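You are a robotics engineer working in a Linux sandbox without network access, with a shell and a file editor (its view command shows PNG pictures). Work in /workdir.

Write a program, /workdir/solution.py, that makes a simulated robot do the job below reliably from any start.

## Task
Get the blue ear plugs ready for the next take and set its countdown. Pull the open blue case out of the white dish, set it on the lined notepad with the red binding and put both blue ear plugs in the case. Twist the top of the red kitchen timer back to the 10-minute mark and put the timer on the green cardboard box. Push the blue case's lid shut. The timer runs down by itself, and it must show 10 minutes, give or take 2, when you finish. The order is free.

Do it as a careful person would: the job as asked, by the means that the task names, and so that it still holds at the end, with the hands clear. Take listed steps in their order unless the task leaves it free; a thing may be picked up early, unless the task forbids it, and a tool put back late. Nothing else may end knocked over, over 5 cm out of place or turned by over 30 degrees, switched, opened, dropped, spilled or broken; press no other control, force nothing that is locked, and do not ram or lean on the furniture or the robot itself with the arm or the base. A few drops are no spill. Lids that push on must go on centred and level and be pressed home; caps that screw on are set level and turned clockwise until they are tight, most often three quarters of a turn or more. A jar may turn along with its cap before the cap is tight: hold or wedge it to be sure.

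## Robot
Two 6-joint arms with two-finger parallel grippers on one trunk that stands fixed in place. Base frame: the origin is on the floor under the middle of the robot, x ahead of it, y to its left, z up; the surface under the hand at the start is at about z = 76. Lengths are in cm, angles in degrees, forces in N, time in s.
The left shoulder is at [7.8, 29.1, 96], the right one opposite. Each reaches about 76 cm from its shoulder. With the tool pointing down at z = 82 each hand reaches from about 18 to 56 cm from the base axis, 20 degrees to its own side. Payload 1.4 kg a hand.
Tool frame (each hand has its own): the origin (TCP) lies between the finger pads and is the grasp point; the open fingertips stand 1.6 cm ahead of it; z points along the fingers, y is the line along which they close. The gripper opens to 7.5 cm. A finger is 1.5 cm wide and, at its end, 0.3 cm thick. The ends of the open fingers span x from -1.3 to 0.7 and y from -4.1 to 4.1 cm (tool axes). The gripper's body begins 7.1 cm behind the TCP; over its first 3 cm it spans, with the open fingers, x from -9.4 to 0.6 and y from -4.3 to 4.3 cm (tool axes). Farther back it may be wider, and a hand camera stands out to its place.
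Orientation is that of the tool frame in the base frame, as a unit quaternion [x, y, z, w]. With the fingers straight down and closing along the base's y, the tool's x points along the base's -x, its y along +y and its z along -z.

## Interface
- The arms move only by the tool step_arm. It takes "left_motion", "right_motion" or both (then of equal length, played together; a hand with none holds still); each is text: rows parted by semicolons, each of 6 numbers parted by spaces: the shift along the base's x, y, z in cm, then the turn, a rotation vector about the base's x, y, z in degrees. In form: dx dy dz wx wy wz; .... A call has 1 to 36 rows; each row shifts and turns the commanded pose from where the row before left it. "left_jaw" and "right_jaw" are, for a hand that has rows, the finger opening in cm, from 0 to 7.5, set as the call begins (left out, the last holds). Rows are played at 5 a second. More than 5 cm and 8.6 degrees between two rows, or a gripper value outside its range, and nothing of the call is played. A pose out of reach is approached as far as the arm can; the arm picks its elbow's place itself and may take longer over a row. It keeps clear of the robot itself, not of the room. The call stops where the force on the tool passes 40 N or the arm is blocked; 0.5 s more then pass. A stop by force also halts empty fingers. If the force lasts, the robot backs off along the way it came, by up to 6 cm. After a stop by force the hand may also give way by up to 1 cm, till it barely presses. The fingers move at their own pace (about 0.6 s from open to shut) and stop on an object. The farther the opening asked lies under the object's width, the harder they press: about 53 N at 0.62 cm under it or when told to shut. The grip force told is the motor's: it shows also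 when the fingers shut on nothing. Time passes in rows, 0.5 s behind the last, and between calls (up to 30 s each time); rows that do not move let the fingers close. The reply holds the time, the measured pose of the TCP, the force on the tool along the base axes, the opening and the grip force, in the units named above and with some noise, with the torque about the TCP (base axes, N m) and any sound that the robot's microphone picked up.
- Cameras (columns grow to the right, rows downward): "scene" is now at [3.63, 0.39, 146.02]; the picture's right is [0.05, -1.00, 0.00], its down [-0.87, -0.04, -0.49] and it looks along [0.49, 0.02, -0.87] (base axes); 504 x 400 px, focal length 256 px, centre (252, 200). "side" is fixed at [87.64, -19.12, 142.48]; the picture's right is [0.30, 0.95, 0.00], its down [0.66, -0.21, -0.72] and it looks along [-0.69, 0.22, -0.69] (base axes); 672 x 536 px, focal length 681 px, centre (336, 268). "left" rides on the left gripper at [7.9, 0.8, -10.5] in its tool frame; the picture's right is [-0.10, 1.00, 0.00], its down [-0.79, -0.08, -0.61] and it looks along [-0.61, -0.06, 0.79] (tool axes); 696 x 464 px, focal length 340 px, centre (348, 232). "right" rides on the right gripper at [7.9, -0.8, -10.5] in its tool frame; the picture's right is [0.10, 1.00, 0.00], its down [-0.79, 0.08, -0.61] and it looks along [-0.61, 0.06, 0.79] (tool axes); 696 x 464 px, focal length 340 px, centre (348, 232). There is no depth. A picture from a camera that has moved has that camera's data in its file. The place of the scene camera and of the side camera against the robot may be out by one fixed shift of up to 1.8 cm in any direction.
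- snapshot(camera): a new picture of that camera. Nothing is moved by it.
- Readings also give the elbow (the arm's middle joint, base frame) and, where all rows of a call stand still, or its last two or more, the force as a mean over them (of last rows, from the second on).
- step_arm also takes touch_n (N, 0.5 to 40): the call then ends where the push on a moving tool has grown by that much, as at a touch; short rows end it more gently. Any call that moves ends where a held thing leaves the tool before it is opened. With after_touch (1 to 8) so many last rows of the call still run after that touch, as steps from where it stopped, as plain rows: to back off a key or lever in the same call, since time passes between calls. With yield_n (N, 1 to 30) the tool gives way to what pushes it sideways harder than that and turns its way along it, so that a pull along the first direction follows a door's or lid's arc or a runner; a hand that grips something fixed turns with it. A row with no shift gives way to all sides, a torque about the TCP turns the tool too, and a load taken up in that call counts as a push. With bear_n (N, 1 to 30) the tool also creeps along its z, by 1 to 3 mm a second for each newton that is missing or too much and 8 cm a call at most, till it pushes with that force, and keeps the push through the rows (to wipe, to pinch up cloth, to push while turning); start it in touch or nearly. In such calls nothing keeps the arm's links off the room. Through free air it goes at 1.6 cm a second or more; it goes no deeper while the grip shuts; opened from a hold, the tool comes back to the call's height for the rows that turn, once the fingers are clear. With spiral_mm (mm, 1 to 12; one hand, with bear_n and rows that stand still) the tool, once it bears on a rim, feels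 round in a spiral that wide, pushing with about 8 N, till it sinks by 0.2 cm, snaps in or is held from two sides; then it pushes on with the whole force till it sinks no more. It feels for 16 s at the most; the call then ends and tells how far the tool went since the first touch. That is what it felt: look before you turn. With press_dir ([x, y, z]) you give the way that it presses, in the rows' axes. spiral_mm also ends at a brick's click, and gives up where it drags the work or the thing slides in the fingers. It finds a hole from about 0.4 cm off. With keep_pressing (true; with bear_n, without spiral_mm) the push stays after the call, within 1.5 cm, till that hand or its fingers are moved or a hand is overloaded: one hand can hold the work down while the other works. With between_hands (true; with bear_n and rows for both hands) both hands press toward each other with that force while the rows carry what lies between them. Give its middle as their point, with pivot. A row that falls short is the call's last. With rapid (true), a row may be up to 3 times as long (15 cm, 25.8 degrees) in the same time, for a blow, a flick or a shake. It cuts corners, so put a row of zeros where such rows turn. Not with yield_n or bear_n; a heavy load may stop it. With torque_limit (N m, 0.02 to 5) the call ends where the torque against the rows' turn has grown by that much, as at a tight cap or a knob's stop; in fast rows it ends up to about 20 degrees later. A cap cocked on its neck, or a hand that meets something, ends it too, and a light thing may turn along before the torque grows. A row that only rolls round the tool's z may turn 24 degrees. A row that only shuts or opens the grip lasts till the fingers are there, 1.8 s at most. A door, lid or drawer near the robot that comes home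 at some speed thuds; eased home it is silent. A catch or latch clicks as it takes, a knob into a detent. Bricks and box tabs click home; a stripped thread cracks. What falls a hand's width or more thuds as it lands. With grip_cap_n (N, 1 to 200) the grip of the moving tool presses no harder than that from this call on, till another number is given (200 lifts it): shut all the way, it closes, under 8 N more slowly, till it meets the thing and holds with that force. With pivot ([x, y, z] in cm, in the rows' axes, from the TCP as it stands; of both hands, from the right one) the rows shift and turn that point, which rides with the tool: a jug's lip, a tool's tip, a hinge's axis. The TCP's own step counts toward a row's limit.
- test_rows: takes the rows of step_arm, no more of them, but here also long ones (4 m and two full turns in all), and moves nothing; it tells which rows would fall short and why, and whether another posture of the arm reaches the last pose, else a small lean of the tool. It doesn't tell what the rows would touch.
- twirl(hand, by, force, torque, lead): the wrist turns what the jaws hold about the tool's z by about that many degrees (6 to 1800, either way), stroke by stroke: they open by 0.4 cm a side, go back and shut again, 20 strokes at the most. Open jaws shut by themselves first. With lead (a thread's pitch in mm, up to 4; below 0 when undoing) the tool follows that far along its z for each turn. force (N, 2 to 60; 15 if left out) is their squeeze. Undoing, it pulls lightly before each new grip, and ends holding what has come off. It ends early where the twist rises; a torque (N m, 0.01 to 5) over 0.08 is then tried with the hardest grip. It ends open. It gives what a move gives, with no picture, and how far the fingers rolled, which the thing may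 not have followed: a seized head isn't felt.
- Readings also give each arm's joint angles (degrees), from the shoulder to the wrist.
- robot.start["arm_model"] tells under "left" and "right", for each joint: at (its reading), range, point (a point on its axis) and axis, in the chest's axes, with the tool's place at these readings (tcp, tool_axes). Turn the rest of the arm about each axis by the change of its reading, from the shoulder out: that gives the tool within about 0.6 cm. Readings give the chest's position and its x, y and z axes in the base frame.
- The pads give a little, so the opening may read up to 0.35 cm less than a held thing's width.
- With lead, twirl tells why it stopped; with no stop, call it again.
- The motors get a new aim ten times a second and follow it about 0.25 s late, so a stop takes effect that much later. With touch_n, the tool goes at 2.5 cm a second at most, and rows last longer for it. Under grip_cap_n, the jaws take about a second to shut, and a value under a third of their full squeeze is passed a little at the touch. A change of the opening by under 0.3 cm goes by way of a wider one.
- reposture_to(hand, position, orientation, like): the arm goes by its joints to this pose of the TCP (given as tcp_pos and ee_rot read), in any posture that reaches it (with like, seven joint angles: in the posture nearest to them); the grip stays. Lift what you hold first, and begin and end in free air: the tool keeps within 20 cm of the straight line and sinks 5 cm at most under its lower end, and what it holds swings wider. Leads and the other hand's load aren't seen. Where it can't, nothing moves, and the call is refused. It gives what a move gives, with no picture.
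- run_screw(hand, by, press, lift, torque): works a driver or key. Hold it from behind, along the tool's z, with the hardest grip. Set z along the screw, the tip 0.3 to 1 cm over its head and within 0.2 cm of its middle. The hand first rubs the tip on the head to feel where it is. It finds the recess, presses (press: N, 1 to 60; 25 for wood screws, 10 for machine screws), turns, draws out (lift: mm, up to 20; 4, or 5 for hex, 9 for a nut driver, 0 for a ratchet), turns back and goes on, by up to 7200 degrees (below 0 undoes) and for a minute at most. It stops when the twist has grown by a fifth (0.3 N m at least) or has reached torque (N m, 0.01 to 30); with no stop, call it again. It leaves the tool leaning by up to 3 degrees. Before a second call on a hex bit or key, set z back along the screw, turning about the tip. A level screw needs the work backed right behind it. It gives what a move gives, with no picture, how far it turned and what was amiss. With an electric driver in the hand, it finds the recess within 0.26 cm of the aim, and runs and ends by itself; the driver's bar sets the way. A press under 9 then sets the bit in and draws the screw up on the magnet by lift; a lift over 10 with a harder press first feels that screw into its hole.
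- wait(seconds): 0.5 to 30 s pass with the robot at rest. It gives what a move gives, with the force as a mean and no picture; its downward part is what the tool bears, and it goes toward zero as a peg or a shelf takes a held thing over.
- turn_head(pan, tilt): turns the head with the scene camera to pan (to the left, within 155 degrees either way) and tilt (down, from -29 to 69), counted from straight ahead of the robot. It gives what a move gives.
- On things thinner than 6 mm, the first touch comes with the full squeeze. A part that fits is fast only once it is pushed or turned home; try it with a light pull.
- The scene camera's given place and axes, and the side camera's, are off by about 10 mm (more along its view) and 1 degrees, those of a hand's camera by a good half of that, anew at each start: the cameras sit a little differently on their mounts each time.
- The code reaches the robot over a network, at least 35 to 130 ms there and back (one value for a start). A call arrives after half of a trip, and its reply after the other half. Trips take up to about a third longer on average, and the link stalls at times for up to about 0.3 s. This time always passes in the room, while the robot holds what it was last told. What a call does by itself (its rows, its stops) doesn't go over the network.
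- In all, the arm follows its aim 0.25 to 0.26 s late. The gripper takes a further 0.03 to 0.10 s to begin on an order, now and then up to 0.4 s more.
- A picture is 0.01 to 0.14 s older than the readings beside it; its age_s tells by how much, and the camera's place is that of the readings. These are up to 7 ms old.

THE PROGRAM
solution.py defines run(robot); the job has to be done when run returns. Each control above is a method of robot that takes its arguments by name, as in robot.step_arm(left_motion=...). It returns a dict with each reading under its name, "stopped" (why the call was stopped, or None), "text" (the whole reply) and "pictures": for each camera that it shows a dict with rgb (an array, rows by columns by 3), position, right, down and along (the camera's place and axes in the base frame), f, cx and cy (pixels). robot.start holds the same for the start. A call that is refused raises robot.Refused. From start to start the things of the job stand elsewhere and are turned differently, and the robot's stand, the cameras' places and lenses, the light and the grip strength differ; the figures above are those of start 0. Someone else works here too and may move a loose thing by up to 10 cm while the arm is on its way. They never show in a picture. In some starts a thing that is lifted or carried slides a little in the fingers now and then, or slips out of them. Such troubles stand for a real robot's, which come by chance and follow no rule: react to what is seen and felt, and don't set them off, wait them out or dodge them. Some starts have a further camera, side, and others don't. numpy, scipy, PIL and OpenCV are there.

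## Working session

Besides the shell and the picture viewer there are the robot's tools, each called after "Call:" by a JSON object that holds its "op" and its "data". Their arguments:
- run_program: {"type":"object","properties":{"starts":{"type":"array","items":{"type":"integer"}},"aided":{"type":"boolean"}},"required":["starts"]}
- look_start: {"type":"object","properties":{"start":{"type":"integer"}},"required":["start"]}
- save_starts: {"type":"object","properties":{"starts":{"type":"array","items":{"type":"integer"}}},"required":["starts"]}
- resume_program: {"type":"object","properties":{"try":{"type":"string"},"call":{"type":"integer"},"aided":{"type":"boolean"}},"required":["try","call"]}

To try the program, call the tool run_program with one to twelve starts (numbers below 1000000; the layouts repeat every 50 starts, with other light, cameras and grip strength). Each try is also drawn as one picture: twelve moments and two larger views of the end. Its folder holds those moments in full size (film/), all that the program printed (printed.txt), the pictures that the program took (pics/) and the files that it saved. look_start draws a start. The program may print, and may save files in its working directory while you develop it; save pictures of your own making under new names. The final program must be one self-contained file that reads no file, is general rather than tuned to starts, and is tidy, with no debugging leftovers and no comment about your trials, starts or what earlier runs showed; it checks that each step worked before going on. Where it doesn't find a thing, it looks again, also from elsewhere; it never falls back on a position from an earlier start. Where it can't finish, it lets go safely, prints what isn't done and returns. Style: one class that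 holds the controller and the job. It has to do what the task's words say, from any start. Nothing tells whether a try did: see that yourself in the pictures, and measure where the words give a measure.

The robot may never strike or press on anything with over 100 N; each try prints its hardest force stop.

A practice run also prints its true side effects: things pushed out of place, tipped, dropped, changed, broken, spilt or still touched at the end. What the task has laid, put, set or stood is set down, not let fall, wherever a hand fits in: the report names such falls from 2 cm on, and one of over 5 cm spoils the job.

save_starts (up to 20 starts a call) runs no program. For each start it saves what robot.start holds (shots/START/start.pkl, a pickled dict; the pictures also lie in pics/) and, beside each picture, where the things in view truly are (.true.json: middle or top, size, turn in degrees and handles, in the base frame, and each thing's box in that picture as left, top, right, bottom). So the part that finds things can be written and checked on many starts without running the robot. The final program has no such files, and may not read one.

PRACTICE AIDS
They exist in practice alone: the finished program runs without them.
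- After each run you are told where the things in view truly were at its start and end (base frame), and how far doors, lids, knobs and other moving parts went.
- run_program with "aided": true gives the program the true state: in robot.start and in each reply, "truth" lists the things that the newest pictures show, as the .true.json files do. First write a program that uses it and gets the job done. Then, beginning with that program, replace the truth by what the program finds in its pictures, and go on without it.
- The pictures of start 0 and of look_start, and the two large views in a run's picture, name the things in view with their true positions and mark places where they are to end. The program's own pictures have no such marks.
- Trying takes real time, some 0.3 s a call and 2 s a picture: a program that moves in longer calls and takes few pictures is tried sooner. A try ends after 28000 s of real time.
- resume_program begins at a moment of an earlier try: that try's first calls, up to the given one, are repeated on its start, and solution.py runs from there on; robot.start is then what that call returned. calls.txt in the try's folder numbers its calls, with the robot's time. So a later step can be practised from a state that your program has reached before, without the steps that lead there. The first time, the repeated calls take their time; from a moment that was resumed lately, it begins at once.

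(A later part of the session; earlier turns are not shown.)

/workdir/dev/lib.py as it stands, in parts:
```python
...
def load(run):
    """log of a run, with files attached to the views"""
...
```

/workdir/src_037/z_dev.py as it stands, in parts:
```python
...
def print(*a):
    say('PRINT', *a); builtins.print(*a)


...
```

Call:
{"op": "run_program", "data": {"starts": [717,767,817,867,917,797,847,789,772,787], "aided": true}}

```text
start 717: the program ran to its end; ended at 180 s after 145 calls; force stops 0; side effects: none; picture: runs/039_start717/film.png
truly, at the start (base frame, cm): ear plug case middle [55.0, 4.0, 77.6], turned -90.0 degrees; test log pad middle [32.3, -2.4, 76.3], turned 178.0 degrees; two-flange ear plug middle [26.5, 15.8, 76.6], turned 125.0 degrees; two-flange ear plug middle [20.9, 2.6, 76.6], turned 167.0 degrees; dial middle [41.0, -20.0, 80.8], turned to 104.2 degrees (shut 0.0, open 355.0); kitchen timer middle [41.0, -20.0, 77.7], turned -90.0 degrees; large ear plug box middle [51.9, -15.7, 77.3], turned 92.0 degrees; ear plug case lid middle [51.7, 4.0, 80.1], turned to 120.0 degrees (shut 0.0, open 170.0); drying dish middle [55.0, 4.0, 77.2], turned -90.0 degrees; table tripod middle [55.1, -47.7, 94.2], turned -90.0 degrees
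truly, at the end (base frame, cm): ear plug case middle [34.0, -2.1, 77.5], turned -129.0 degrees; test log pad middle [32.3, -2.4, 76.3], turned 178.0 degrees; two-flange ear plug middle [34.4, -2.0, 77.4], turned 139.0 degrees; two-flange ear plug middle [33.7, -2.9, 77.5], turned 150.0 degrees; dial middle [51.7, -15.7, 83.4], turned to 59.3 degrees (shut 0.0, open 355.0); kitchen timer middle [51.7, -15.7, 80.3], turned -80.0 degrees; large ear plug box middle [51.9, -15.7, 77.3], turned 92.0 degrees; ear plug case lid middle [34.0, -2.2, 78.7], turned to -0.0 degrees (shut 0.0, open 170.0); mobile phone middle [50.3, -55.4, 108.4], turned -112.0 degrees; table tripod middle [55.1, -47.7, 94.2], turned -90.0 degrees; pocket camera middle [55.0, -50.1, 109.4], turned -112.0 degrees; camera head middle [55.3, -49.5, 114.6], turned to -0.0 degrees (shut -45.0, open 45.0); camera swivel arm middle [55.6, -48.5, 114.3], turned to -0.0 degrees (shut -90.0, open 90.0); demonstration ear block middle [51.5, 58.4, 78.1], turned -90.0 degrees; camera cable middle [66.4, -43.1, 89.2]
truly, parts that move: dial turns from 0 (shut) to 355 (open) degrees: 104.2 at the start, 59.3 to 104.2 on the way, 59.3 at the end; ear plug case lid turns from 0 (shut) to 170 (open) degrees: 120 at the start, -0 to 120.1 on the way, -0 at the end; camera swivel arm turns from -90 (shut) to 90 (open) degrees: -0 at the start, -0 to -0 on the way, -0 at the end; right mouse button slides from 0 (shut) to 1 (open) mm: -0 at the start, -0 to -0 on the way, -0 at the end; camera head turns from -45 (shut) to 45 (open) degrees: -0 at the start, -0 to -0 on the way, -0 at the end; mouse wheel turns from 0 (shut) to 360 (open) degrees: -0 at the start, -0 to -0 on the way, -0 at the end; ear plug case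 lid turns from 0 (shut) to 170 (open) degrees: 120 at the start, 120 to 120 on the way, 120 at the end; ear plug case lid turns from 0 (shut) to 170 (open) degrees: 26 at the start, 26 to 26 on the way, 26 at the end
Done; the timer shows 9.9 minutes.

start 767: the program ran to its end; ended at 181 s after 149 calls; force stops 0; side effects: none; picture: runs/039_start767/film.png
truly, at the start (base frame, cm): ear plug case middle [55.0, 4.0, 77.6], turned -90.0 degrees; test log pad middle [32.3, -2.4, 76.3], turned 178.0 degrees; two-flange ear plug middle [26.5, 15.8, 76.6], turned 124.0 degrees; two-flange ear plug middle [20.9, 2.6, 76.6], turned 167.0 degrees; dial middle [41.0, -20.0, 80.8], turned to 104.3 degrees (shut 0.0, open 355.0); kitchen timer middle [41.0, -20.0, 77.7], turned -90.0 degrees; large ear plug box middle [51.9, -15.7, 77.3], turned 92.0 degrees; ear plug case lid middle [51.7, 4.0, 80.1], turned to 120.0 degrees (shut 0.0, open 170.0); drying dish middle [55.0, 4.0, 77.2], turned -90.0 degrees; table tripod middle [55.1, -47.8, 94.2], turned -90.0 degrees
truly, at the end (base frame, cm): ear plug case middle [33.9, -0.5, 77.5], turned -126.0 degrees; test log pad middle [32.3, -2.4, 76.3], turned 178.0 degrees; two-flange ear plug middle [34.4, 0.1, 77.4], turned 150.0 degrees; two-flange ear plug middle [33.9, -1.1, 77.4], turned 158.0 degrees; dial middle [51.9, -15.9, 83.4], turned to 59.7 degrees (shut 0.0, open 355.0); kitchen timer middle [51.9, -15.9, 80.3], turned -80.0 degrees; large ear plug box middle [51.9, -15.7, 77.3], turned 92.0 degrees; ear plug case lid middle [34.0, -0.5, 78.7], turned to -0.0 degrees (shut 0.0, open 170.0); mobile phone middle [50.3, -55.5, 108.4], turned -112.0 degrees; table tripod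 middle [55.1, -47.8, 94.2], turned -90.0 degrees; pocket camera middle [55.0, -50.1, 109.4], turned -112.0 degrees; camera record button middle [56.7, -50.0, 107.6], slid to -0.0 (shut 0.0, open 0.1); camera head middle [55.3, -49.6, 114.6], turned to -0.0 degrees (shut -45.0, open 45.0); camera swivel arm middle [55.6, -48.5, 114.3], turned to -0.0 degrees (shut -90.0, open 90.0); small camera plug middle [57.7, -51.2, 105.9], turned -112.0 degrees; demonstration ear block middle [51.5, 58.4, 78.1], turned -90.0 degrees
truly, parts that move: dial turns from 0 (shut) to 355 (open) degrees: 104.3 at the start, 59.7 to 104.3 on the way, 59.7 at the end; ear plug case lid turns from 0 (shut) to 170 (open) degrees: 120 at the start, -0 to 120.3 on the way, -0 at the end; camera record button slides from 0 (shut) to 1 (open) mm: -0 at the start, -0 to -0 on the way, -0 at the end; camera swivel arm turns from -90 (shut) to 90 (open) degrees: -0 at the start, -0 to -0 on the way, -0 at the end; right mouse button slides from 0 (shut) to 1 (open) mm: -0 at the start, -0 to -0 on the way, -0 at the end; mouse wheel turns from 0 (shut) to 360 (open) degrees: -0 at the start, -0 to -0 on the way, -0 at the end; camera head turns from -45 (shut) to 45 (open) degrees: -0 at the start, -0 to -0 on the way, -0 at the end; enter key slides from 0 (shut) to 1 (open) mm: -0 at the start, -0 to -0 on the way, -0 at the end
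Done; the timer shows 10.0 minutes.

start 817: the program ran to its end; ended at 206 s after 164 calls; force stops 0; side effects: none; picture: runs/039_start817/film.png
truly, at the start (base frame, cm): ear plug case middle [55.0, 4.0, 77.6], turned -90.0 degrees; test log pad middle [32.3, -2.4, 76.3], turned 178.0 degrees; two-flange ear plug middle [26.5, 15.8, 76.6], turned 125.0 degrees; two-flange ear plug middle [20.9, 2.6, 76.6], turned 167.0 degrees; dial middle [41.0, -20.0, 80.8], turned to 104.2 degrees (shut 0.0, open 355.0); kitchen timer middle [41.0, -20.0, 77.7], turned -90.0 degrees; large ear plug box middle [51.9, -15.7, 77.3], turned 92.0 degrees; ear plug case lid middle [51.7, 4.0, 80.1], turned to 120.0 degrees (shut 0.0, open 170.0); drying dish middle [55.0, 4.0, 77.2], turned -90.0 degrees; table tripod middle [55.1, -47.7, 94.2], turned -90.0 degrees
truly, at the end (base frame, cm): ear plug case middle [34.2, -3.0, 77.5], turned -143.0 degrees; test log pad middle [32.3, -2.4, 76.3], turned 178.0 degrees; two-flange ear plug middle [34.8, -2.7, 77.4], turned 130.0 degrees; two-flange ear plug middle [33.4, -2.8, 77.4], turned 88.0 degrees; dial middle [51.9, -15.9, 83.4], turned to 53.6 degrees (shut 0.0, open 355.0); kitchen timer middle [51.9, -15.9, 80.3], turned -79.0 degrees; large ear plug box middle [51.9, -15.7, 77.3], turned 92.0 degrees; ear plug case lid middle [34.3, -3.0, 78.7], turned to -0.0 degrees (shut 0.0, open 170.0); mobile phone middle [50.3, -55.4, 108.4], turned -112.0 degrees; table tripod middle [55.1, -47.7, 94.2], turned -90.0 degrees; pocket camera middle [55.0, -50.1, 109.4], turned -112.0 degrees; camera head middle [55.3, -49.5, 114.6], turned to -0.0 degrees (shut -45.0, open 45.0); camera swivel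 arm middle [55.6, -48.5, 114.3], turned to -0.0 degrees (shut -90.0, open 90.0); demonstration ear block middle [51.5, 58.4, 78.1], turned -90.0 degrees; camera cable middle [66.4, -43.1, 89.2]
truly, parts that move: dial turns from 0 (shut) to 355 (open) degrees: 104.2 at the start, 53.6 to 104.2 on the way, 53.6 at the end; ear plug case lid turns from 0 (shut) to 170 (open) degrees: 120 at the start, -0 to 120.1 on the way, -0 at the end; camera swivel arm turns from -90 (shut) to 90 (open) degrees: -0 at the start, -0 to -0 on the way, -0 at the end; camera head turns from -45 (shut) to 45 (open) degrees: -0 at the start, -0 to -0 on the way, -0 at the end; right mouse button slides from 0 (shut) to 1 (open) mm: -0 at the start, -0 to -0 on the way, -0 at the end; mouse wheel turns from 0 (shut) to 360 (open) degrees: -0 at the start, -0 to -0 on the way, -0 at the end; ear plug case lid turns from 0 (shut) to 170 (open) degrees: 120 at the start, 120 to 120 on the way, 120 at the end; ear plug case lid turns from 0 (shut) to 170 (open) degrees: 26 at the start, 26 to 26 on the way, 26 at the end
Done; the timer shows 9.0 minutes.

start 867: the program ran to its end; ended at 174 s after 149 calls; force stops 0; side effects: none; picture: runs/039_start867/film.png
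truly, at the start (base frame, cm): ear plug case middle [55.0, 4.0, 77.6], turned -90.0 degrees; test log pad middle [32.3, -2.4, 76.3], turned 178.0 degrees; two-flange ear plug middle [26.5, 15.8, 76.6], turned 124.0 degrees; two-flange ear plug middle [20.9, 2.6, 76.6], turned 167.0 degrees; dial middle [41.0, -20.0, 80.8], turned to 104.2 degrees (shut 0.0, open 355.0); kitchen timer middle [41.0, -20.0, 77.7], turned -90.0 degrees; large ear plug box middle [51.9, -15.7, 77.3], turned 92.0 degrees; ear plug case lid middle [51.7, 4.0, 80.1], turned to 120.0 degrees (shut 0.0, open 170.0); drying dish middle [55.0, 4.0, 77.2], turned -90.0 degrees; table tripod middle [55.1, -47.8, 94.2], turned -90.0 degrees; pocket camera middle [55.0, -50.1, 109.4], turned -112.0 degrees; camera swivel arm middle [55.6, -48.5, 114.3], turned to -0.0 degrees (shut -90.0, open 90.0); camera head middle [55.3, -49.6, 114.6], turned to -0.0 degrees (shut -45.0, open 45.0)
truly, at the end (base frame, cm): ear plug case middle [34.5, -2.6, 77.5], turned -135.0 degrees; test log pad middle [32.3, -2.4, 76.3], turned 178.0 degrees; two-flange ear plug middle [34.9, -2.4, 77.4], turned 133.0 degrees; two-flange ear plug middle [34.0, -3.0, 77.4], turned 127.0 degrees; dial middle [51.6, -15.8, 83.4], turned to 59.9 degrees (shut 0.0, open 355.0); kitchen timer middle [51.6, -15.8, 80.3], turned -80.0 degrees; large ear plug box middle [51.9, -15.7, 77.3], turned 92.0 degrees; ear plug case lid middle [34.6, -2.6, 78.7], turned to -0.0 degrees (shut 0.0, open 170.0); mobile phone middle [50.3, -55.5, 108.4], turned -112.0 degrees; table tripod middle [55.1, -47.8, 94.2], turned -90.0 degrees; pocket camera middle [55.0, -50.1, 109.4], turned -112.0 degrees; camera head middle [55.3, -49.6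, 114.6], turned to -0.0 degrees (shut -45.0, open 45.0); camera swivel arm middle [55.6, -48.5, 114.3], turned to -0.0 degrees (shut -90.0, open 90.0); demonstration ear block middle [51.5, 58.4, 78.1], turned -90.0 degrees; camera cable middle [66.4, -43.1, 89.2]
truly, parts that move: dial turns from 0 (shut) to 355 (open) degrees: 104.2 at the start, 59.9 to 104.2 on the way, 59.9 at the end; ear plug case lid turns from 0 (shut) to 170 (open) degrees: 120 at the start, -0 to 120.1 on the way, -0 at the end; camera swivel arm turns from -90 (shut) to 90 (open) degrees: -0 at the start, -0 to -0 on the way, -0 at the end; camera head turns from -45 (shut) to 45 (open) degrees: -0 at the start, -0 to -0 on the way, -0 at the end; right mouse button slides from 0 (shut) to 1 (open) mm: -0 at the start, -0 to -0 on the way, -0 at the end; mouse wheel turns from 0 (shut) to 360 (open) degrees: -0 at the start, -0 to -0 on the way, -0 at the end; ear plug case lid turns from 0 (shut) to 170 (open) degrees: 120 at the start, 120 to 120 on the way, 120 at the end; ear plug case lid turns from 0 (shut) to 170 (open) degrees: 26 at the start, 26 to 26 on the way, 26 at the end
Done; the timer shows 10.1 minutes.

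start 917: the program ran to its end; ended at 192 s after 155 calls; force stops 0; side effects: none; picture: runs/039_start917/film.png
truly, at the start (base frame, cm): ear plug case middle [55.0, 4.0, 77.6], turned -90.0 degrees; test log pad middle [32.3, -2.4, 76.3], turned 178.0 degrees; two-flange ear plug middle [26.5, 15.8, 76.6], turned 125.0 degrees; two-flange ear plug middle [20.9, 2.6, 76.6], turned 167.0 degrees; dial middle [41.0, -20.0, 80.8], turned to 104.3 degrees (shut 0.0, open 355.0); kitchen timer middle [41.0, -20.0, 77.7], turned -90.0 degrees; large ear plug box middle [51.9, -15.7, 77.3], turned 92.0 degrees; ear plug case lid middle [51.7, 4.0, 80.1], turned to 120.0 degrees (shut 0.0, open 170.0); drying dish middle [55.0, 4.0, 77.2], turned -90.0 degrees; table tripod middle [55.1, -47.7, 94.2], turned -90.0 degrees; pocket camera middle [55.0, -50.1, 109.4], turned -112.0 degrees
truly, at the end (base frame, cm): ear plug case middle [34.6, -2.3, 77.5], turned -139.0 degrees; test log pad middle [32.3, -2.4, 76.3], turned 178.0 degrees; two-flange ear plug middle [35.0, -1.8, 77.5], turned 112.0 degrees; two-flange ear plug middle [34.3, -2.7, 77.4], turned 116.0 degrees; dial middle [51.7, -16.0, 83.4], turned to 59.0 degrees (shut 0.0, open 355.0); kitchen timer middle [51.7, -16.0, 80.3], turned -80.0 degrees; large ear plug box middle [51.9, -15.7, 77.3], turned 92.0 degrees; ear plug case lid middle [34.7, -2.3, 78.7], turned to -0.0 degrees (shut 0.0, open 170.0); mobile phone middle [50.3, -55.4, 108.4], turned -112.0 degrees; table tripod middle [55.1, -47.7, 94.2], turned -90.0 degrees; pocket camera middle [55.0, -50.1, 109.4], turned -112.0 degrees; camera head middle [55.3, -49.5, 114.6], turned to -0.0 degrees (shut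 -45.0, open 45.0); camera swivel arm middle [55.6, -48.5, 114.3], turned to -0.0 degrees (shut -90.0, open 90.0); demonstration ear block middle [51.5, 58.4, 78.1], turned -90.0 degrees; camera cable middle [66.4, -43.1, 89.2]
truly, parts that move: dial turns from 0 (shut) to 355 (open) degrees: 104.3 at the start, 59 to 104.3 on the way, 59 at the end; ear plug case lid turns from 0 (shut) to 170 (open) degrees: 120 at the start, -0 to 120.1 on the way, -0 at the end; camera swivel arm turns from -90 (shut) to 90 (open) degrees: -0 at the start, -0 to -0 on the way, -0 at the end; camera head turns from -45 (shut) to 45 (open) degrees: -0 at the start, -0 to -0 on the way, -0 at the end; right mouse button slides from 0 (shut) to 1 (open) mm: -0 at the start, -0 to -0 on the way, -0 at the end; mouse wheel turns from 0 (shut) to 360 (open) degrees: -0 at the start, -0 to -0 on the way, -0 at the end; ear plug case lid turns from 0 (shut) to 170 (open) degrees: 120 at the start, 120 to 120 on the way, 120 at the end; ear plug case lid turns from 0 (shut) to 170 (open) degrees: 26 at the start, 26 to 26 on the way, 26 at the end
Done; the timer shows 9.8 minutes.

start 797: the program ran to its end; ended at 276 s after 228 calls; force stops 0; side effects: none; picture: runs/039_start797/film.png
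truly, at the start (base frame, cm): ear plug case middle [50.0, 9.0, 77.6], turned -90.0 degrees; test log pad middle [32.8, 5.8, 76.3], turned 176.0 degrees; two-flange ear plug middle [26.1, 18.4, 76.6], turned -28.0 degrees; two-flange ear plug middle [18.3, 10.2, 76.6], turned 33.0 degrees; dial middle [36.0, -15.0, 80.8], turned to 104.1 degrees (shut 0.0, open 355.0); kitchen timer middle [36.0, -15.0, 77.7], turned -90.0 degrees; large ear plug box middle [54.4, -13.3, 77.3], turned -20.0 degrees; ear plug case lid middle [46.7, 9.0, 80.1], turned to 120.0 degrees (shut 0.0, open 170.0); drying dish middle [50.0, 9.0, 77.2], turned -90.0 degrees; table tripod middle [50.1, -42.8, 94.2], turned -90.0 degrees; pocket camera middle [50.0, -45.1, 109.4], turned -112.0 degrees; camera swivel arm middle [50.6, -43.5, 114.3], turned to -0.0 degrees (shut -90.0, open 90.0); small camera plug middle [52.7, -46.2, 105.9], turned -112.0 degrees; camera head middle [50.3, -44.6, 114.6], turned to -0.0 degrees (shut -45.0, open 45.0); camera cable middle [61.4, -38.1, 89.2]; mobile phone middle [45.3, -50.5, 108.4], turned -112.0 degrees
truly, at the end (base frame, cm): ear plug case middle [35.0, 3.1, 77.5], turned -132.0 degrees; test log pad middle [32.8, 5.8, 76.3], turned 176.0 degrees; two-flange ear plug middle [35.6, 3.1, 77.4], turned -67.0 degrees; two-flange ear plug middle [34.4, 3.0, 77.6], turned -56.0 degrees; dial middle [54.4, -13.8, 83.4], turned to 57.8 degrees (shut 0.0, open 355.0); kitchen timer middle [54.4, -13.8, 80.3], turned -63.0 degrees; large ear plug box middle [54.4, -13.3, 77.3], turned -20.0 degrees; ear plug case lid middle [35.0, 3.0, 78.7], turned to -0.0 degrees (shut 0.0, open 170.0); mobile phone middle [45.3, -50.5, 108.4], turned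 -112.0 degrees; table tripod middle [50.1, -42.8, 94.2], turned -90.0 degrees; pocket camera middle [50.0, -45.1, 109.4], turned -112.0 degrees; small camera plug middle [52.7, -46.2, 105.9], turned -112.0 degrees; camera head middle [50.3, -44.6, 114.6], turned to -0.0 degrees (shut -45.0, open 45.0); camera swivel arm middle [50.6, -43.5, 114.3], turned to -0.0 degrees (shut -90.0, open 90.0); demonstration ear block middle [46.5, 63.4, 78.1], turned -90.0 degrees; camera cable middle [61.4, -38.1, 89.2]
truly, parts that move: dial turns from 0 (shut) to 355 (open) degrees: 104.1 at the start, 57.8 to 104.1 on the way, 57.8 at the end; ear plug case lid turns from 0 (shut) to 170 (open) degrees: 120 at the start, -0 to 120.2 on the way, -0 at the end; camera swivel arm turns from -90 (shut) to 90 (open) degrees: -0 at the start, -0 to -0 on the way, -0 at the end; camera head turns from -45 (shut) to 45 (open) degrees: -0 at the start, -0 to -0 on the way, -0 at the end; right mouse button slides from 0 (shut) to 1 (open) mm: -0 at the start, -0 to -0 on the way, -0 at the end; ear plug case lid turns from 0 (shut) to 170 (open) degrees: 120 at the start, 120 to 120 on the way, 120 at the end; ear plug case lid turns from 0 (shut) to 170 (open) degrees: 26 at the start, 26 to 26 on the way, 26 at the end; ear plug case lid turns from 0 (shut) to 170 (open) degrees: 120 at the start, 120 to 120 on the way, 120 at the end
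Setback: the right hand did not get there: it fell short
Done; the timer shows 9.7 minutes.

start 847: the program ran to its end; ended at 299 s after 170 calls; force stops 0; side effects: none; picture: runs/039_start847/film.png
truly, at the start (base frame, cm): ear plug case middle [50.0, 9.0, 77.6], turned -90.0 degrees; test log pad middle [32.8, 5.8, 76.3], turned 176.0 degrees; two-flange ear plug middle [26.1, 18.4, 76.6], turned -28.0 degrees; two-flange ear plug middle [18.3, 10.2, 76.6], turned 33.0 degrees; dial middle [36.0, -15.0, 80.8], turned to 104.2 degrees (shut 0.0, open 355.0); kitchen timer middle [36.0, -15.0, 77.7], turned -90.0 degrees; large ear plug box middle [54.4, -13.3, 77.3], turned -20.0 degrees; ear plug case lid middle [46.7, 9.0, 80.1], turned to 120.0 degrees (shut 0.0, open 170.0); drying dish middle [50.0, 9.0, 77.2], turned -90.0 degrees; table tripod middle [50.1, -42.8, 94.2], turned -90.0 degrees; pocket camera middle [50.0, -45.1, 109.4], turned -112.0 degrees; camera swivel arm middle [50.6, -43.5, 114.3], turned to -0.0 degrees (shut -90.0, open 90.0); camera head middle [50.3, -44.6, 114.6], turned to -0.0 degrees (shut -45.0, open 45.0); mobile phone middle [45.3, -50.5, 108.4], turned -112.0 degrees; camera cable middle [61.4, -38.1, 89.2]; right mouse button middle [64.8, -25.4, 78.5], slid to -0.0 (shut 0.0, open 0.1)
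truly, at the end (base frame, cm): ear plug case middle [34.4, 3.8, 77.5], turned -132.0 degrees; test log pad middle [32.8, 5.8, 76.3], turned 176.0 degrees; two-flange ear plug middle [34.5, 3.8, 77.4], turned -37.0 degrees; two-flange ear plug middle [18.3, 10.2, 76.6], turned 33.0 degrees; dial middle [54.1, -13.4, 83.4], turned to 57.1 degrees (shut 0.0, open 355.0); kitchen timer middle [54.1, -13.4, 80.3], turned -76.0 degrees; large ear plug box middle [54.4, -13.3, 77.3], turned -20.0 degrees; ear plug case lid middle [31.9, 6.0, 80.0], turned to 120.1 degrees (shut 0.0, open 170.0); mobile phone middle [45.3, -50.5, 108.4], turned -112.0 degrees; table tripod middle [50.1, -42.8, 94.2], turned -90.0 degrees; pocket camera middle [50.0, -45.1, 109.4], turned -112.0 degrees; camera head middle [50.3, -44.6, 114.6], turned to -0.0 degrees (shut -45.0, open 45.0); camera swivel arm middle [50.6, -43.5, 114.3], turned to -0.0 degrees (shut -90.0, open 90.0); demonstration ear block middle [46.5, 63.4, 78.1], turned -90.0 degrees; camera cable middle [61.4, -38.1, 89.2]; laptop lid middle [70.3, -49.8, 96.6], turned to 113.5 degrees (shut 0.0, open 135.0)
truly, parts that move: dial turns from 0 (shut) to 355 (open) degrees: 104.2 at the start, 57.1 to 104.2 on the way, 57.1 at the end; ear plug case lid turns from 0 (shut) to 170 (open) degrees: 120 at the start, 120 to 120.1 on the way, 120.1 at the end; camera swivel arm turns from -90 (shut) to 90 (open) degrees: -0 at the start, -0 to -0 on the way, -0 at the end; camera head turns from -45 (shut) to 45 (open) degrees: -0 at the start, -0 to -0 on the way, -0 at the end; right mouse button slides from 0 (shut) to 1 (open) mm: -0 at the start, -0 to -0 on the way, -0 at the end; laptop lid turns from 0 (shut) to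 135 (open) degrees: 113.5 at the start, 113.5 to 113.5 on the way, 113.5 at the end; ear plug case lid turns from 0 (shut) to 170 (open) degrees: 120 at the start, 120 to 120 on the way, 120 at the end; ear plug case lid turns from 0 (shut) to 170 (open) degrees: 26 at the start, 26 to 26 on the way, 26 at the end
Setback: the left hand did not get there: it fell short
Setback: the right hand did not get there: it fell short
Setback: the left hand did not get there: it fell short
Setback: the left hand did not get there: it fell short
Setback: there is no way to take a plug to the case
Setback: there is no way to take a plug to the case
Setback: there is no way to take a plug to the case
Setback: there is no way to take a plug to the case
Setback: the timer is no longer where it was
Not done: the plugs are not both in the case, which is left open

start 789: the program ran to its end; ended at 199 s after 163 calls; force stops 0; side effects: none; picture: runs/039_start789/film.png
truly, at the start (base frame, cm): ear plug case middle [55.0, 9.0, 77.6], turned -90.0 degrees; test log pad middle [38.3, 3.7, 76.3], turned -171.0 degrees; two-flange ear plug middle [25.6, 4.1, 76.6], turned -131.0 degrees; two-flange ear plug middle [20.1, 5.9, 76.6], turned -17.0 degrees; dial middle [41.0, -15.0, 80.8], turned to 104.2 degrees (shut 0.0, open 355.0); kitchen timer middle [41.0, -15.0, 77.7], turned -90.0 degrees; large ear plug box middle [57.1, -11.5, 77.3], turned 141.0 degrees; ear plug case lid middle [51.7, 9.0, 80.1], turned to 120.0 degrees (shut 0.0, open 170.0); drying dish middle [55.0, 9.0, 77.2], turned -90.0 degrees; table tripod middle [55.1, -42.8, 94.2], turned -90.0 degrees; camera cable middle [66.4, -38.1, 89.2]; right mouse button middle [69.8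, -25.4, 78.5], slid to -0.0 (shut 0.0, open 0.1)
truly, at the end (base frame, cm): ear plug case middle [40.5, 3.9, 77.5], turned -123.0 degrees; test log pad middle [38.3, 3.7, 76.3], turned -171.0 degrees; two-flange ear plug middle [40.8, 4.3, 77.4], turned 149.0 degrees; two-flange ear plug middle [40.1, 3.4, 77.4], turned -35.0 degrees; dial middle [56.8, -11.5, 83.4], turned to 59.2 degrees (shut 0.0, open 355.0); kitchen timer middle [56.8, -11.5, 80.3], turned -80.0 degrees; large ear plug box middle [57.1, -11.5, 77.3], turned 141.0 degrees; ear plug case lid middle [40.6, 3.9, 78.7], turned to -0.0 degrees (shut 0.0, open 170.0); mobile phone middle [50.3, -50.5, 108.4], turned -112.0 degrees; table tripod middle [55.1, -42.8, 94.2], turned -90.0 degrees; pocket camera middle [55.0, -45.1, 109.4], turned -112.0 degrees; camera head middle [55.3, -44.6, 114.6], turned to -0.0 degrees (shut -45.0, open 45.0); camera swivel arm middle [55.6, -43.5, 114.3], turned to -0.0 degrees (shut -90.0, open 90.0); demonstration ear block middle [51.5, 63.4, 78.1], turned -90.0 degrees; camera cable middle [66.4, -38.1, 89.2]
truly, parts that move: dial turns from 0 (shut) to 355 (open) degrees: 104.2 at the start, 59.2 to 104.2 on the way, 59.2 at the end; ear plug case lid turns from 0 (shut) to 170 (open) degrees: 120 at the start, -0 to 120.3 on the way, -0 at the end; right mouse button slides from 0 (shut) to 1 (open) mm: -0 at the start, -0 to -0 on the way, -0 at the end; left mouse button slides from 0 (shut) to 1 (open) mm: -0 at the start, -0 to -0 on the way, -0 at the end; camera head turns from -45 (shut) to 45 (open) degrees: -0 at the start, -0 to -0 on the way, -0 at the end; camera swivel arm turns from -90 (shut) to 90 (open) degrees: -0 at the start, -0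 to -0 on the way, -0 at the end; ear plug case lid turns from 0 (shut) to 170 (open) degrees: 120 at the start, 120 to 120 on the way, 120 at the end; ear plug case lid turns from 0 (shut) to 170 (open) degrees: 26 at the start, 26 to 26 on the way, 26 at the end
Done; the timer shows 9.9 minutes.

start 772: the program ran to its end; ended at 198 s after 169 calls; force stops 0; side effects: none; picture: runs/039_start772/film.png
truly, at the start (base frame, cm): ear plug case middle [50.0, 14.0, 77.6], turned -90.0 degrees; test log pad middle [36.3, 6.3, 76.3], turned 179.0 degrees; two-flange ear plug middle [35.0, 26.0, 76.6], turned 130.0 degrees; two-flange ear plug middle [22.1, 15.2, 76.6], turned 173.0 degrees; dial middle [36.0, -10.0, 80.8], turned to 104.2 degrees (shut 0.0, open 355.0); kitchen timer middle [36.0, -10.0, 77.7], turned -90.0 degrees; large ear plug box middle [51.3, -14.4, 77.3], turned -167.0 degrees; ear plug case lid middle [46.7, 14.0, 80.1], turned to 120.0 degrees (shut 0.0, open 170.0); drying dish middle [50.0, 14.0, 77.2], turned -90.0 degrees; table tripod middle [50.1, -37.8, 94.2], turned -90.0 degrees; pocket camera middle [50.0, -40.1, 109.4], turned -112.0 degrees; camera swivel arm middle [50.6, -38.5, 114.3], turned to -0.0 degrees (shut -90.0, open 90.0); camera head middle [50.3, -39.6, 114.6], turned to -0.0 degrees (shut -45.0, open 45.0); right mouse button middle [64.8, -20.4, 78.5], slid to -0.0 (shut 0.0, open 0.1); camera cable middle [61.4, -33.1, 89.2]
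truly, at the end (base frame, cm): ear plug case middle [36.3, 6.6, 77.5], turned -132.0 degrees; test log pad middle [36.3, 6.3, 76.3], turned 179.0 degrees; two-flange ear plug middle [36.2, 6.7, 77.4], turned 134.0 degrees; two-flange ear plug middle [35.9, 5.8, 77.5], turned 155.0 degrees; dial middle [51.2, -15.0, 83.4], turned to 55.9 degrees (shut 0.0, open 355.0); kitchen timer middle [51.2, -15.0, 80.3], turned -60.0 degrees; large ear plug box middle [51.3, -14.4, 77.3], turned -167.0 degrees; ear plug case lid middle [36.3, 6.5, 78.7], turned to -0.0 degrees (shut 0.0, open 170.0); mobile phone middle [45.3, -45.5, 108.4], turned -112.0 degrees; table tripod middle [50.1, -37.8, 94.2], turned -90.0 degrees; pocket camera middle [50.0, -40.1, 109.4], turned -112.0 degrees; camera head middle [50.3, -39.6, 114.6], turned to -0.0 degrees (shut -45.0, open 45.0); camera swivel arm middle [50.6, -38.5, 114.3], turned to -0.0 degrees (shut -90.0, open 90.0); demonstration ear block middle [46.5, 68.4, 78.1], turned -90.0 degrees; camera cable middle [61.4, -33.1, 89.2]; laptop lid middle [70.4, -44.8, 96.6], turned to 113.5 degrees (shut 0.0, open 135.0)
truly, parts that move: dial turns from 0 (shut) to 355 (open) degrees: 104.2 at the start, 55.9 to 104.2 on the way, 55.9 at the end; ear plug case lid turns from 0 (shut) to 170 (open) degrees: 120 at the start, -0 to 120.1 on the way, -0 at the end; camera swivel arm turns from -90 (shut) to 90 (open) degrees: -0 at the start, -0 to -0 on the way, -0 at the end; camera head turns from -45 (shut) to 45 (open) degrees: -0 at the start, -0 to -0 on the way, -0 at the end; right mouse button slides from 0 (shut) to 1 (open) mm: -0 at the start, -0 to -0 on the way, -0 at the end; laptop lid turns from 0 (shut) to 135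 (open) degrees: 113.5 at the start, 113.5 to 113.5 on the way, 113.5 at the end; ear plug case lid turns from 0 (shut) to 170 (open) degrees: 120 at the start, 120 to 120 on the way, 120 at the end; ear plug case lid turns from 0 (shut) to 170 (open) degrees: 26 at the start, 26 to 26 on the way, 26 at the end
Setback: the timer has slid in the fingers
Setback: the right hand did not get there: stopped in row 1 (right hand): the held thing left the tool; the commanded pose is now the measured one
Done; the timer shows 9.4 minutes.

start 787: the program ran to its end; ended at 287 s after 226 calls; force stops 0; side effects: none; picture: runs/039_start787/film.png
truly, at the start (base frame, cm): ear plug case middle [55.0, 9.0, 77.6], turned -90.0 degrees; test log pad middle [40.7, 4.9, 76.3], turned -5.0 degrees; two-flange ear plug middle [21.7, 17.0, 76.5], turned 32.0 degrees; two-flange ear plug middle [25.4, 10.8, 76.6], turned -65.0 degrees; dial middle [41.0, -15.0, 80.8], turned to 104.2 degrees (shut 0.0, open 355.0); kitchen timer middle [41.0, -15.0, 77.7], turned -90.0 degrees; large ear plug box middle [55.6, -11.9, 77.3], turned 3.0 degrees; ear plug case lid middle [51.7, 9.0, 80.1], turned to 120.0 degrees (shut 0.0, open 170.0); drying dish middle [55.0, 9.0, 77.2], turned -90.0 degrees
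truly, at the end (base frame, cm): ear plug case middle [41.4, 5.6, 77.5], turned -121.0 degrees; test log pad middle [40.7, 4.9, 76.3], turned -5.0 degrees; two-flange ear plug middle [41.5, 6.1, 77.4], turned -38.0 degrees; two-flange ear plug middle [41.0, 5.1, 77.4], turned -32.0 degrees; dial middle [55.1, -12.5, 83.4], turned to 57.2 degrees (shut 0.0, open 355.0); kitchen timer middle [55.1, -12.5, 80.3], turned -50.0 degrees; large ear plug box middle [55.6, -11.9, 77.3], turned 3.0 degrees; ear plug case lid middle [41.5, 5.6, 78.7], turned to -0.0 degrees (shut 0.0, open 170.0); mobile phone middle [50.3, -50.5, 108.4], turned -112.0 degrees; table tripod middle [55.1, -42.8, 94.2], turned -90.0 degrees; pocket camera middle [55.0, -45.1, 109.4], turned -112.0 degrees; camera head middle [55.3, -44.6, 114.6], turned to -0.0 degrees (shut -45.0, open 45.0); camera swivel arm middle [55.6, -43.5, 114.3], turned to -0.0 degrees (shut -90.0, open 90.0); demonstration ear block middle [51.5, 63.4, 78.1], turned -90.0 degrees; camera cable middle [66.4, -38.1, 89.2]
truly, parts that move: dial turns from 0 (shut) to 355 (open) degrees: 104.2 at the start, 54.3 to 104.2 on the way, 57.2 at the end; ear plug case lid turns from 0 (shut) to 170 (open) degrees: 120 at the start, -0 to 120.2 on the way, -0 at the end; camera swivel arm turns from -90 (shut) to 90 (open) degrees: -0 at the start, -0 to -0 on the way, -0 at the end; camera head turns from -45 (shut) to 45 (open) degrees: -0 at the start, -0 to -0 on the way, -0 at the end; right mouse button slides from 0 (shut) to 1 (open) mm: -0 at the start, -0 to -0 on the way, -0 at the end; ear plug case lid turns from 0 (shut) to 170 (open) degrees: 120 at the start, 120 to 120 on the way, 120 at the end; ear plug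 case lid turns from 0 (shut) to 170 (open) degrees: 26 at the start, 26 to 26 on the way, 26 at the end; ear plug case lid turns from 0 (shut) to 170 (open) degrees: 120 at the start, 120 to 120 on the way, 120 at the end
Setback: the right hand did not get there: stopped in row 4 (right hand): the held thing left the tool; the commanded pose is now the measured one
Setback: the timer is no longer where it was
Setback: the right hand did not get there: stopped in row 4 (right hand): the held thing left the tool; the commanded pose is now the measured one
Done; the timer shows 9.6 minutes.
```

```bash
cd /workdir && awk '/STEP pack_plug/{n++} n>=2' runs/039_start847/out.txt | grep -v settle | cut -c1-200 | head -70; python3 - <<'E'
import pickle,sys
sys.path.insert(0,'/workdir/dev')
L=pickle.load(open('/workdir/runs/039_start847/log.pkl','rb'))
for i,c in enumerate(L['calls']):
    if 'out of reach' in c[2].get('text',''): print(i,c[2]['text'][:420].replace('\n',' | '))
E
cat dev/probe_self.py; cat dev/probe2.py
```

```text
STEP pack_plug
   choose take a close look ('left', 0, 0, 13) 31
   choose get there (0, 0) 0
#53 t=59.2 l [17.95 10.12 90.61] y-59 l0 e [ 0.22 -0.19  0.01] F [3.8, -5.8, 1.1] gap 7.45 0.0  
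   #54 look left dis(1) not(-3) plugs [array([18.2, 10.1])] 0.3s
      plug [18.19 10.09 76.01 35.35 -4.22]
   choose take a plug to the case ('left', -20, -8, 0) 60
   berth (0, -8, 0)
   choose get there (8, 0) 24
#55 t=67.5 l [18.61 10.32 82.18] y15 l-8 e [ 0.38 -0.04  0.2 ] F [1.2, 0.3, 2.2] gap 2.64 0.1  
   #56 look left not(16) plugs [] 0.2s
#57 t=69.0 l [18.68 10.14 80.53] y16 l-7 e [ 0.2  -0.04 -0.1 ] F [0.3, -0.2, 1.7] gap 2.64 0.0  {'left hand out of reach, approached as far as the arm can': "row 3 (row 3: the arm would meet the robot
PRINT Setback: the left hand did not get there: it fell short
#58 t=74.6 l [ 26.21  47.66 101.68] y-28 l7 e [-0.23 -0.22 -0.3 ] F [-1.4, -3.0, -3.2] gap 2.64 0.1  
   #59 look scene box(-0) tim(-1) dis(-1) not(-1) plugs [] 0.2s
STEP pack_plug
   choose take a close look ('left', 0, 0, 13) 38
#60 t=77.0 l [26.7  19.83 99.42] y-10 l15 e [-0.15  0.07 -0.26] F [4.0, -0.5, 2.7] gap 2.64 0.0  
   choose get there (0, 0) 0
#61 t=80.1 l [18.29 10.31 90.11] y-58 l-1 e [-0.34  0.3  -0.28] F [-0.4, 3.0, 0.2] gap 7.45 0.2  
   #62 look left dis(0) not(-9) plugs [array([18.4,  9.8])] 0.2s
      plug [18.42  9.84 76.01 35.42 -4.31]
   choose take a plug to the case ('right', -20, -8, 0) 71
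   berth (0, -8, 0)
   choose get there (0, 0) 0
#63 t=88.6 l [26.53 19.77 99.36] y-10 l16 e [-0.33 -0.03 -0.64] F [-2.0, -0.3, -2.8] gap 7.45 0.1  
#64 t=90.6 l [ 26.28  47.85 101.64] y-28 l7 e [-0.19  0.04 -0.34] F [-2.4, -3.5, -3.3] gap 7.45 0.0  
#65 t=92.6 r [ 27.05 -20.05  99.94] y13 l14 e [ 0.19  0.05 -0.09] F [3.7, 0.9, 2.8] gap 7.5 0.1  
   choose get there (0, -4) 4
#66 t=96.4 r [18.76  9.82 82.18] y15 l-8 e [ 0.21 -0.14  0.18] F [-2.3, -8.8, 1.2] gap 2.61 0.0  
   #67 look right not(1) plugs [] 0.3s
#68 t=97.8 r [19.24  9.69 80.91] y15 l-8 e [ 0.04  0.19 -0.01] F [-0.6, -0.7, 2.2] gap 2.61 0.1  {'right hand out of reach, approached as far as the arm can': "row 2 (row 2: the arm would meet the rob
PRINT Setback: the right hand did not get there: it fell short
#69 t=105.4 r [ 25.96 -47.3  102.35] y33 l5 e [-0.34  0.27 -0.37] F [-1.2, 2.0, -1.4] gap 2.61 0.1  
   #70 look scene box(-0) tim(-1) dis(-1) not(-1) plugs [] 0.2s
STEP pack_plug
   choose take a close look ('left', 0, 0, 13) 38
#71 t=107.9 l [26.84 19.79 99.38] y-10 l15 e [ 0.04  0.26 -0.31] F [1.1, 1.7, 0.3] gap 7.45 0.2  
   choose get there (0, 0) 0
#72 t=111.0 l [18.22 10.17 90.21] y-58 l-1 e [-0.36  0.32 -0.18] F [-2.6, 5.6, -1.3] gap 7.45 0.0  
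   #73 look left dis(1) not(-10) plugs [array([18.3,  9.8])] 0.3s
      plug [18.35  9.75 76.   34.47 -3.72]
   choose take a plug to the case ('left', -20, -8, 14) 174
   berth (0, -8, 0)
   choose get there (0, 4) 5
#74 t=120.6 l [18.8   9.32 82.45] y13 l-8 e [0.19 0.11 0.16] F [0.0, 0.9, 0.9] gap 2.63 0.0  
   #75 look left not(8) plugs [] 0.2s
#76 t=122.0 l [18.81  9.45 80.79] y13 l-8 e [ 0.2   0.14 -0.06] F [0.7, 1.9, 0.3] gap 2.63 0.1  {'left hand out of reach, approached as far as the arm can': "row 3 (row 3: the arm would meet the robot
PRINT Setback: the left hand did not get there: it fell short
#77 t=127.7 l [ 26.48  47.77 101.72] y-29 l7 e [-0.23  0.06 -0.34] F [-1.4, -1.6, -1.2] gap 2.63 0.1  
   #78 look scene box(-0) tim(-2) dis(-1) not(-1) plugs [] 0.2s
STEP pack_plug
   choose take a close look ('left', 0, 0, 13) 38
#79 t=130.0 l [26.96 19.52 99.57] y-12 l16 e [-0.01  0.03 -0.17] F [2.2, 1.0, 0.5] gap 2.63 0.1  
   choose get there (0, 0) 0
#80 t=133.1 l [18.54 10.43 90.12] y-59 l-0 e [-0.13  0.59 -0.27] F [-0.1, 2.9, -0.6] gap 7.47 0.1  
   #81 look left dis(0) not(-4) plugs [array([18.5,  9.7])] 0.3s
      plug [18.48  9.66 75.98 35.77 -3.47]
   choose take a plug to the case ('left', -20, -8, -7) 212
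   berth (0, -8, 0)
   choose get there (0, 4) 5
#82 t=142.6 l [18.85 10.54 82.36] y13 l-7 e [ 0.24  0.41 -0.24] F [3.7, -0.2, -1.4] gap 2.64 0.1  
   #83 look left box(2) not(9) plugs [] 0.2s
#84 t=144.4 l [18.64 10.38 79.65] y13 l-7 e [ 0.41  0.23 -0.01] F [1.4, 1.5, 2.6] gap 2.64 0.2  
#85 t=145.2 l [18.62 10.26 79.82] y12 l-7 e [-0.04  0.57 -0.52] F [2.4, -0.4, -1.0] gap 2.64 0.1  
   #86 look left not(-4) plugs [] 0.1s
#87 t=146.7 l [18.59 10.19 78.32] y13 l-7 e [ 0.32  0.36 -0.14] F [1.9, 0.5, 1.9] gap 2.64 0.1  {'left hand out of reach, approached as far as the arm can': "row 3 (row 3: the arm would meet the robot
PRINT Setback: the left hand did not get there: it fell short
#88 t=152.5 l [ 26.89  47.93 101.77] y-31 l7 e [ 0.08  0.12 -0.34] F [-0.6, -2.1, -2.3] gap 2.64 0.0  
   #89 look scene box(-0) tim(-1) dis(-0) not(-0) plugs [] 0.2s
57 time: 69.0 | left_tcp_pos: [17.92, 10.16, 80.8] | left_ee_rot: [-0.11, 0.991, -0.017, -0.074] | left_force: [0.3, -0.2, 1.7] | left_wrist_torque: [0.03, 0.01, -0.01] | left_finger_gap: 2.64 | left_grip_force: 0.0 | left_joint angles: [44.3, 14.0, 0.0, 134.2, 35.7, 82.2, 56.7] | left_elbow: [12.01, 24.08, 121.59] | left hand out of reach, approached as far as the arm can: row 3 (row 3: the arm would meet the robot's body; short by 0.8 
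68 time: 97.8 | left_tcp_pos: [26.42, 48.27, 101.88] | left_ee_rot: [0.274, 0.951, 0.106, 0.091] | left_force: [-1.6, -2.3, -0.9] | left_wrist_torque: [0.01, 0.01, 0.04] | left_finger_gap: 7.45 | left_grip_force: 0.1 | left_joint angles: [-33.4, -10.4, 0.0, 106.1, 68.2, 90.0, -65.6] | left_elbow: [3.7, 28.5, 121.99] | right_tcp_pos: [18.02, 10.79, 81.31] | right_ee_rot: [-0.122, 0.99, 0.013, -0.071] | right_force: [-0.6, -0.7, 2.2] | right_wri
76 time: 122.0 | left_tcp_pos: [17.94, 9.74, 81.03] | left_ee_rot: [-0.1, 0.985, 0.1, -0.096] | left_force: [0.7, 1.9, 0.3] | left_wrist_torque: [-0.02, -0.01, -0.05] | left_finger_gap: 2.63 | left_grip_force: 0.1 | left_joint angles: [48.6, 24.1, 0.0, 121.1, 50.5, 87.8, 59.9] | left_elbow: [14.51, 20.38, 120.12] | left hand out of reach, approached as far as the arm can: row 3 (row 3: the arm would meet the robot's body; short by 0.9 cm
87 time: 146.7 | left_tcp_pos: [17.52, 10.49, 78.55] | left_ee_rot: [-0.083, 0.991, -0.085, -0.06] | left_force: [1.9, 0.5, 1.9] | left_wrist_torque: [0.02, 0.02, -0.06] | left_finger_gap: 2.64 | left_grip_force: 0.1 | left_joint angles: [42.0, 13.3, 0.0, 143.2, 21.1, 78.3, 51.9] | left_elbow: [12.01, 24.61, 121.7] | left hand out of reach, approached as far as the arm can: row 3 (row 3: the arm would meet the robot's body; short by 0.7 

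def run(robot):
    job = DevJob(Tap(robot))
    job.take(robot.turn_head(pan=0, tilt=58))
    job.drive({hand: [PARKED] for hand in HANDS}, WIDE, rest=1)
    rng = np.random.default_rng(int(abs(robot.start['left_tcp_pos'][2]) * 1000))
    hand = 'left'; arm = job.arms[hand]
    job.drive({hand: [inverse(arm, np.array([40, 20, 95.]), tool_axes(0, 10))]}, rest=2)
    p0, a0 = forward(arm, arm.aim)[:2]
    out = []
    while len(out) < 330:
        p = np.array([rng.uniform(17, 36), rng.uniform(-22, 45), rng.uniform(77.5, 95)])
        yaw, lean, roll = rng.uniform(-170, 130), rng.uniform(-16, 45), rng.uniform(-14, 14)
        a = tool_axes(yaw, lean, roll)
        j = job.posture(hand, p, a)
        if j is None: continue
        b = job.bearing(hand, p)
        b = max(b, -50)
        jm = j.copy(); jm[:5] = [-b * np.sign(arm.axes[0][2]) * -1, 35, 70, 60, 90]
        poses = [(p0, a0)] + [forward(arm, q)[:2] for q in np.linspace(arm.aim, jm, 3)[1:]] + [forward(arm, q)[:2] for q in np.linspace(jm, j, 3)[1:]]
        rows = [np.r_[y[0] - x[0], turn_between(x[1], y[1])] for x, y in zip(poses, poses[1:])]
        r = robot.test_rows(left_motion='; '.join(' '.join(f'{v:.3f}' for v in row) for row in rows))
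        out.append((p, yaw, lean, roll, j, r['text']))
    pickle.dump((out, job.arms), open('probe.pkl', 'wb'))

def run(robot):
    job = DevJob(Tap(robot))
    job.take(robot.turn_head(pan=0, tilt=58))
    job.drive({hand: [DRAWN_IN, PARKED] for hand in HANDS}, 2.6, rest=3)
    out = []
    for hand in HANDS:
        arm = job.arms[hand]
        job.drive({hand: [DRAWN_IN, inverse(arm, np.array([30, 10, 92.]), tool_axes(0, 0))]}, rest=2)
        p0, a0 = forward(arm, arm.aim)[:2]
        for yaw, lean, z in product(range(-120, 121, 15), (-24, -16, -8, 0), (76.3, 78.3, 80.8)):
            a = tool_axes(yaw, lean)
            p = tool_at(np.array([23.5, 10, z]), a)[0]
            j = job.posture(hand, p, a)
            if j is None: continue
            jm = job.posture(hand, p + [5, 0, 0], a)
            if jm is None: jm = j
            poses = [(p0, a0)] + [forward(arm, q)[:2] for q in [(arm.aim + jm) / 2, jm, j]]
            rows = [np.r_[y[0] - x[0], turn_between(x[1], y[1])] for x, y in zip(poses, poses[1:])] + [np.r_[-0.25, 0, 0, 0, 0, 0]] * 33
            r = robot.test_rows(**{hand + '_motion': '; '.join(' '.join(f'{v:.3f}' for v in row) for row in rows)})
            out.append((hand, p, yaw, lean, z, r['text']))
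        job.drive({hand: [DRAWN_IN, PARKED]}, rest=2)
    pickle.dump((out, job.arms), open('probe.pkl', 'wb'))
```

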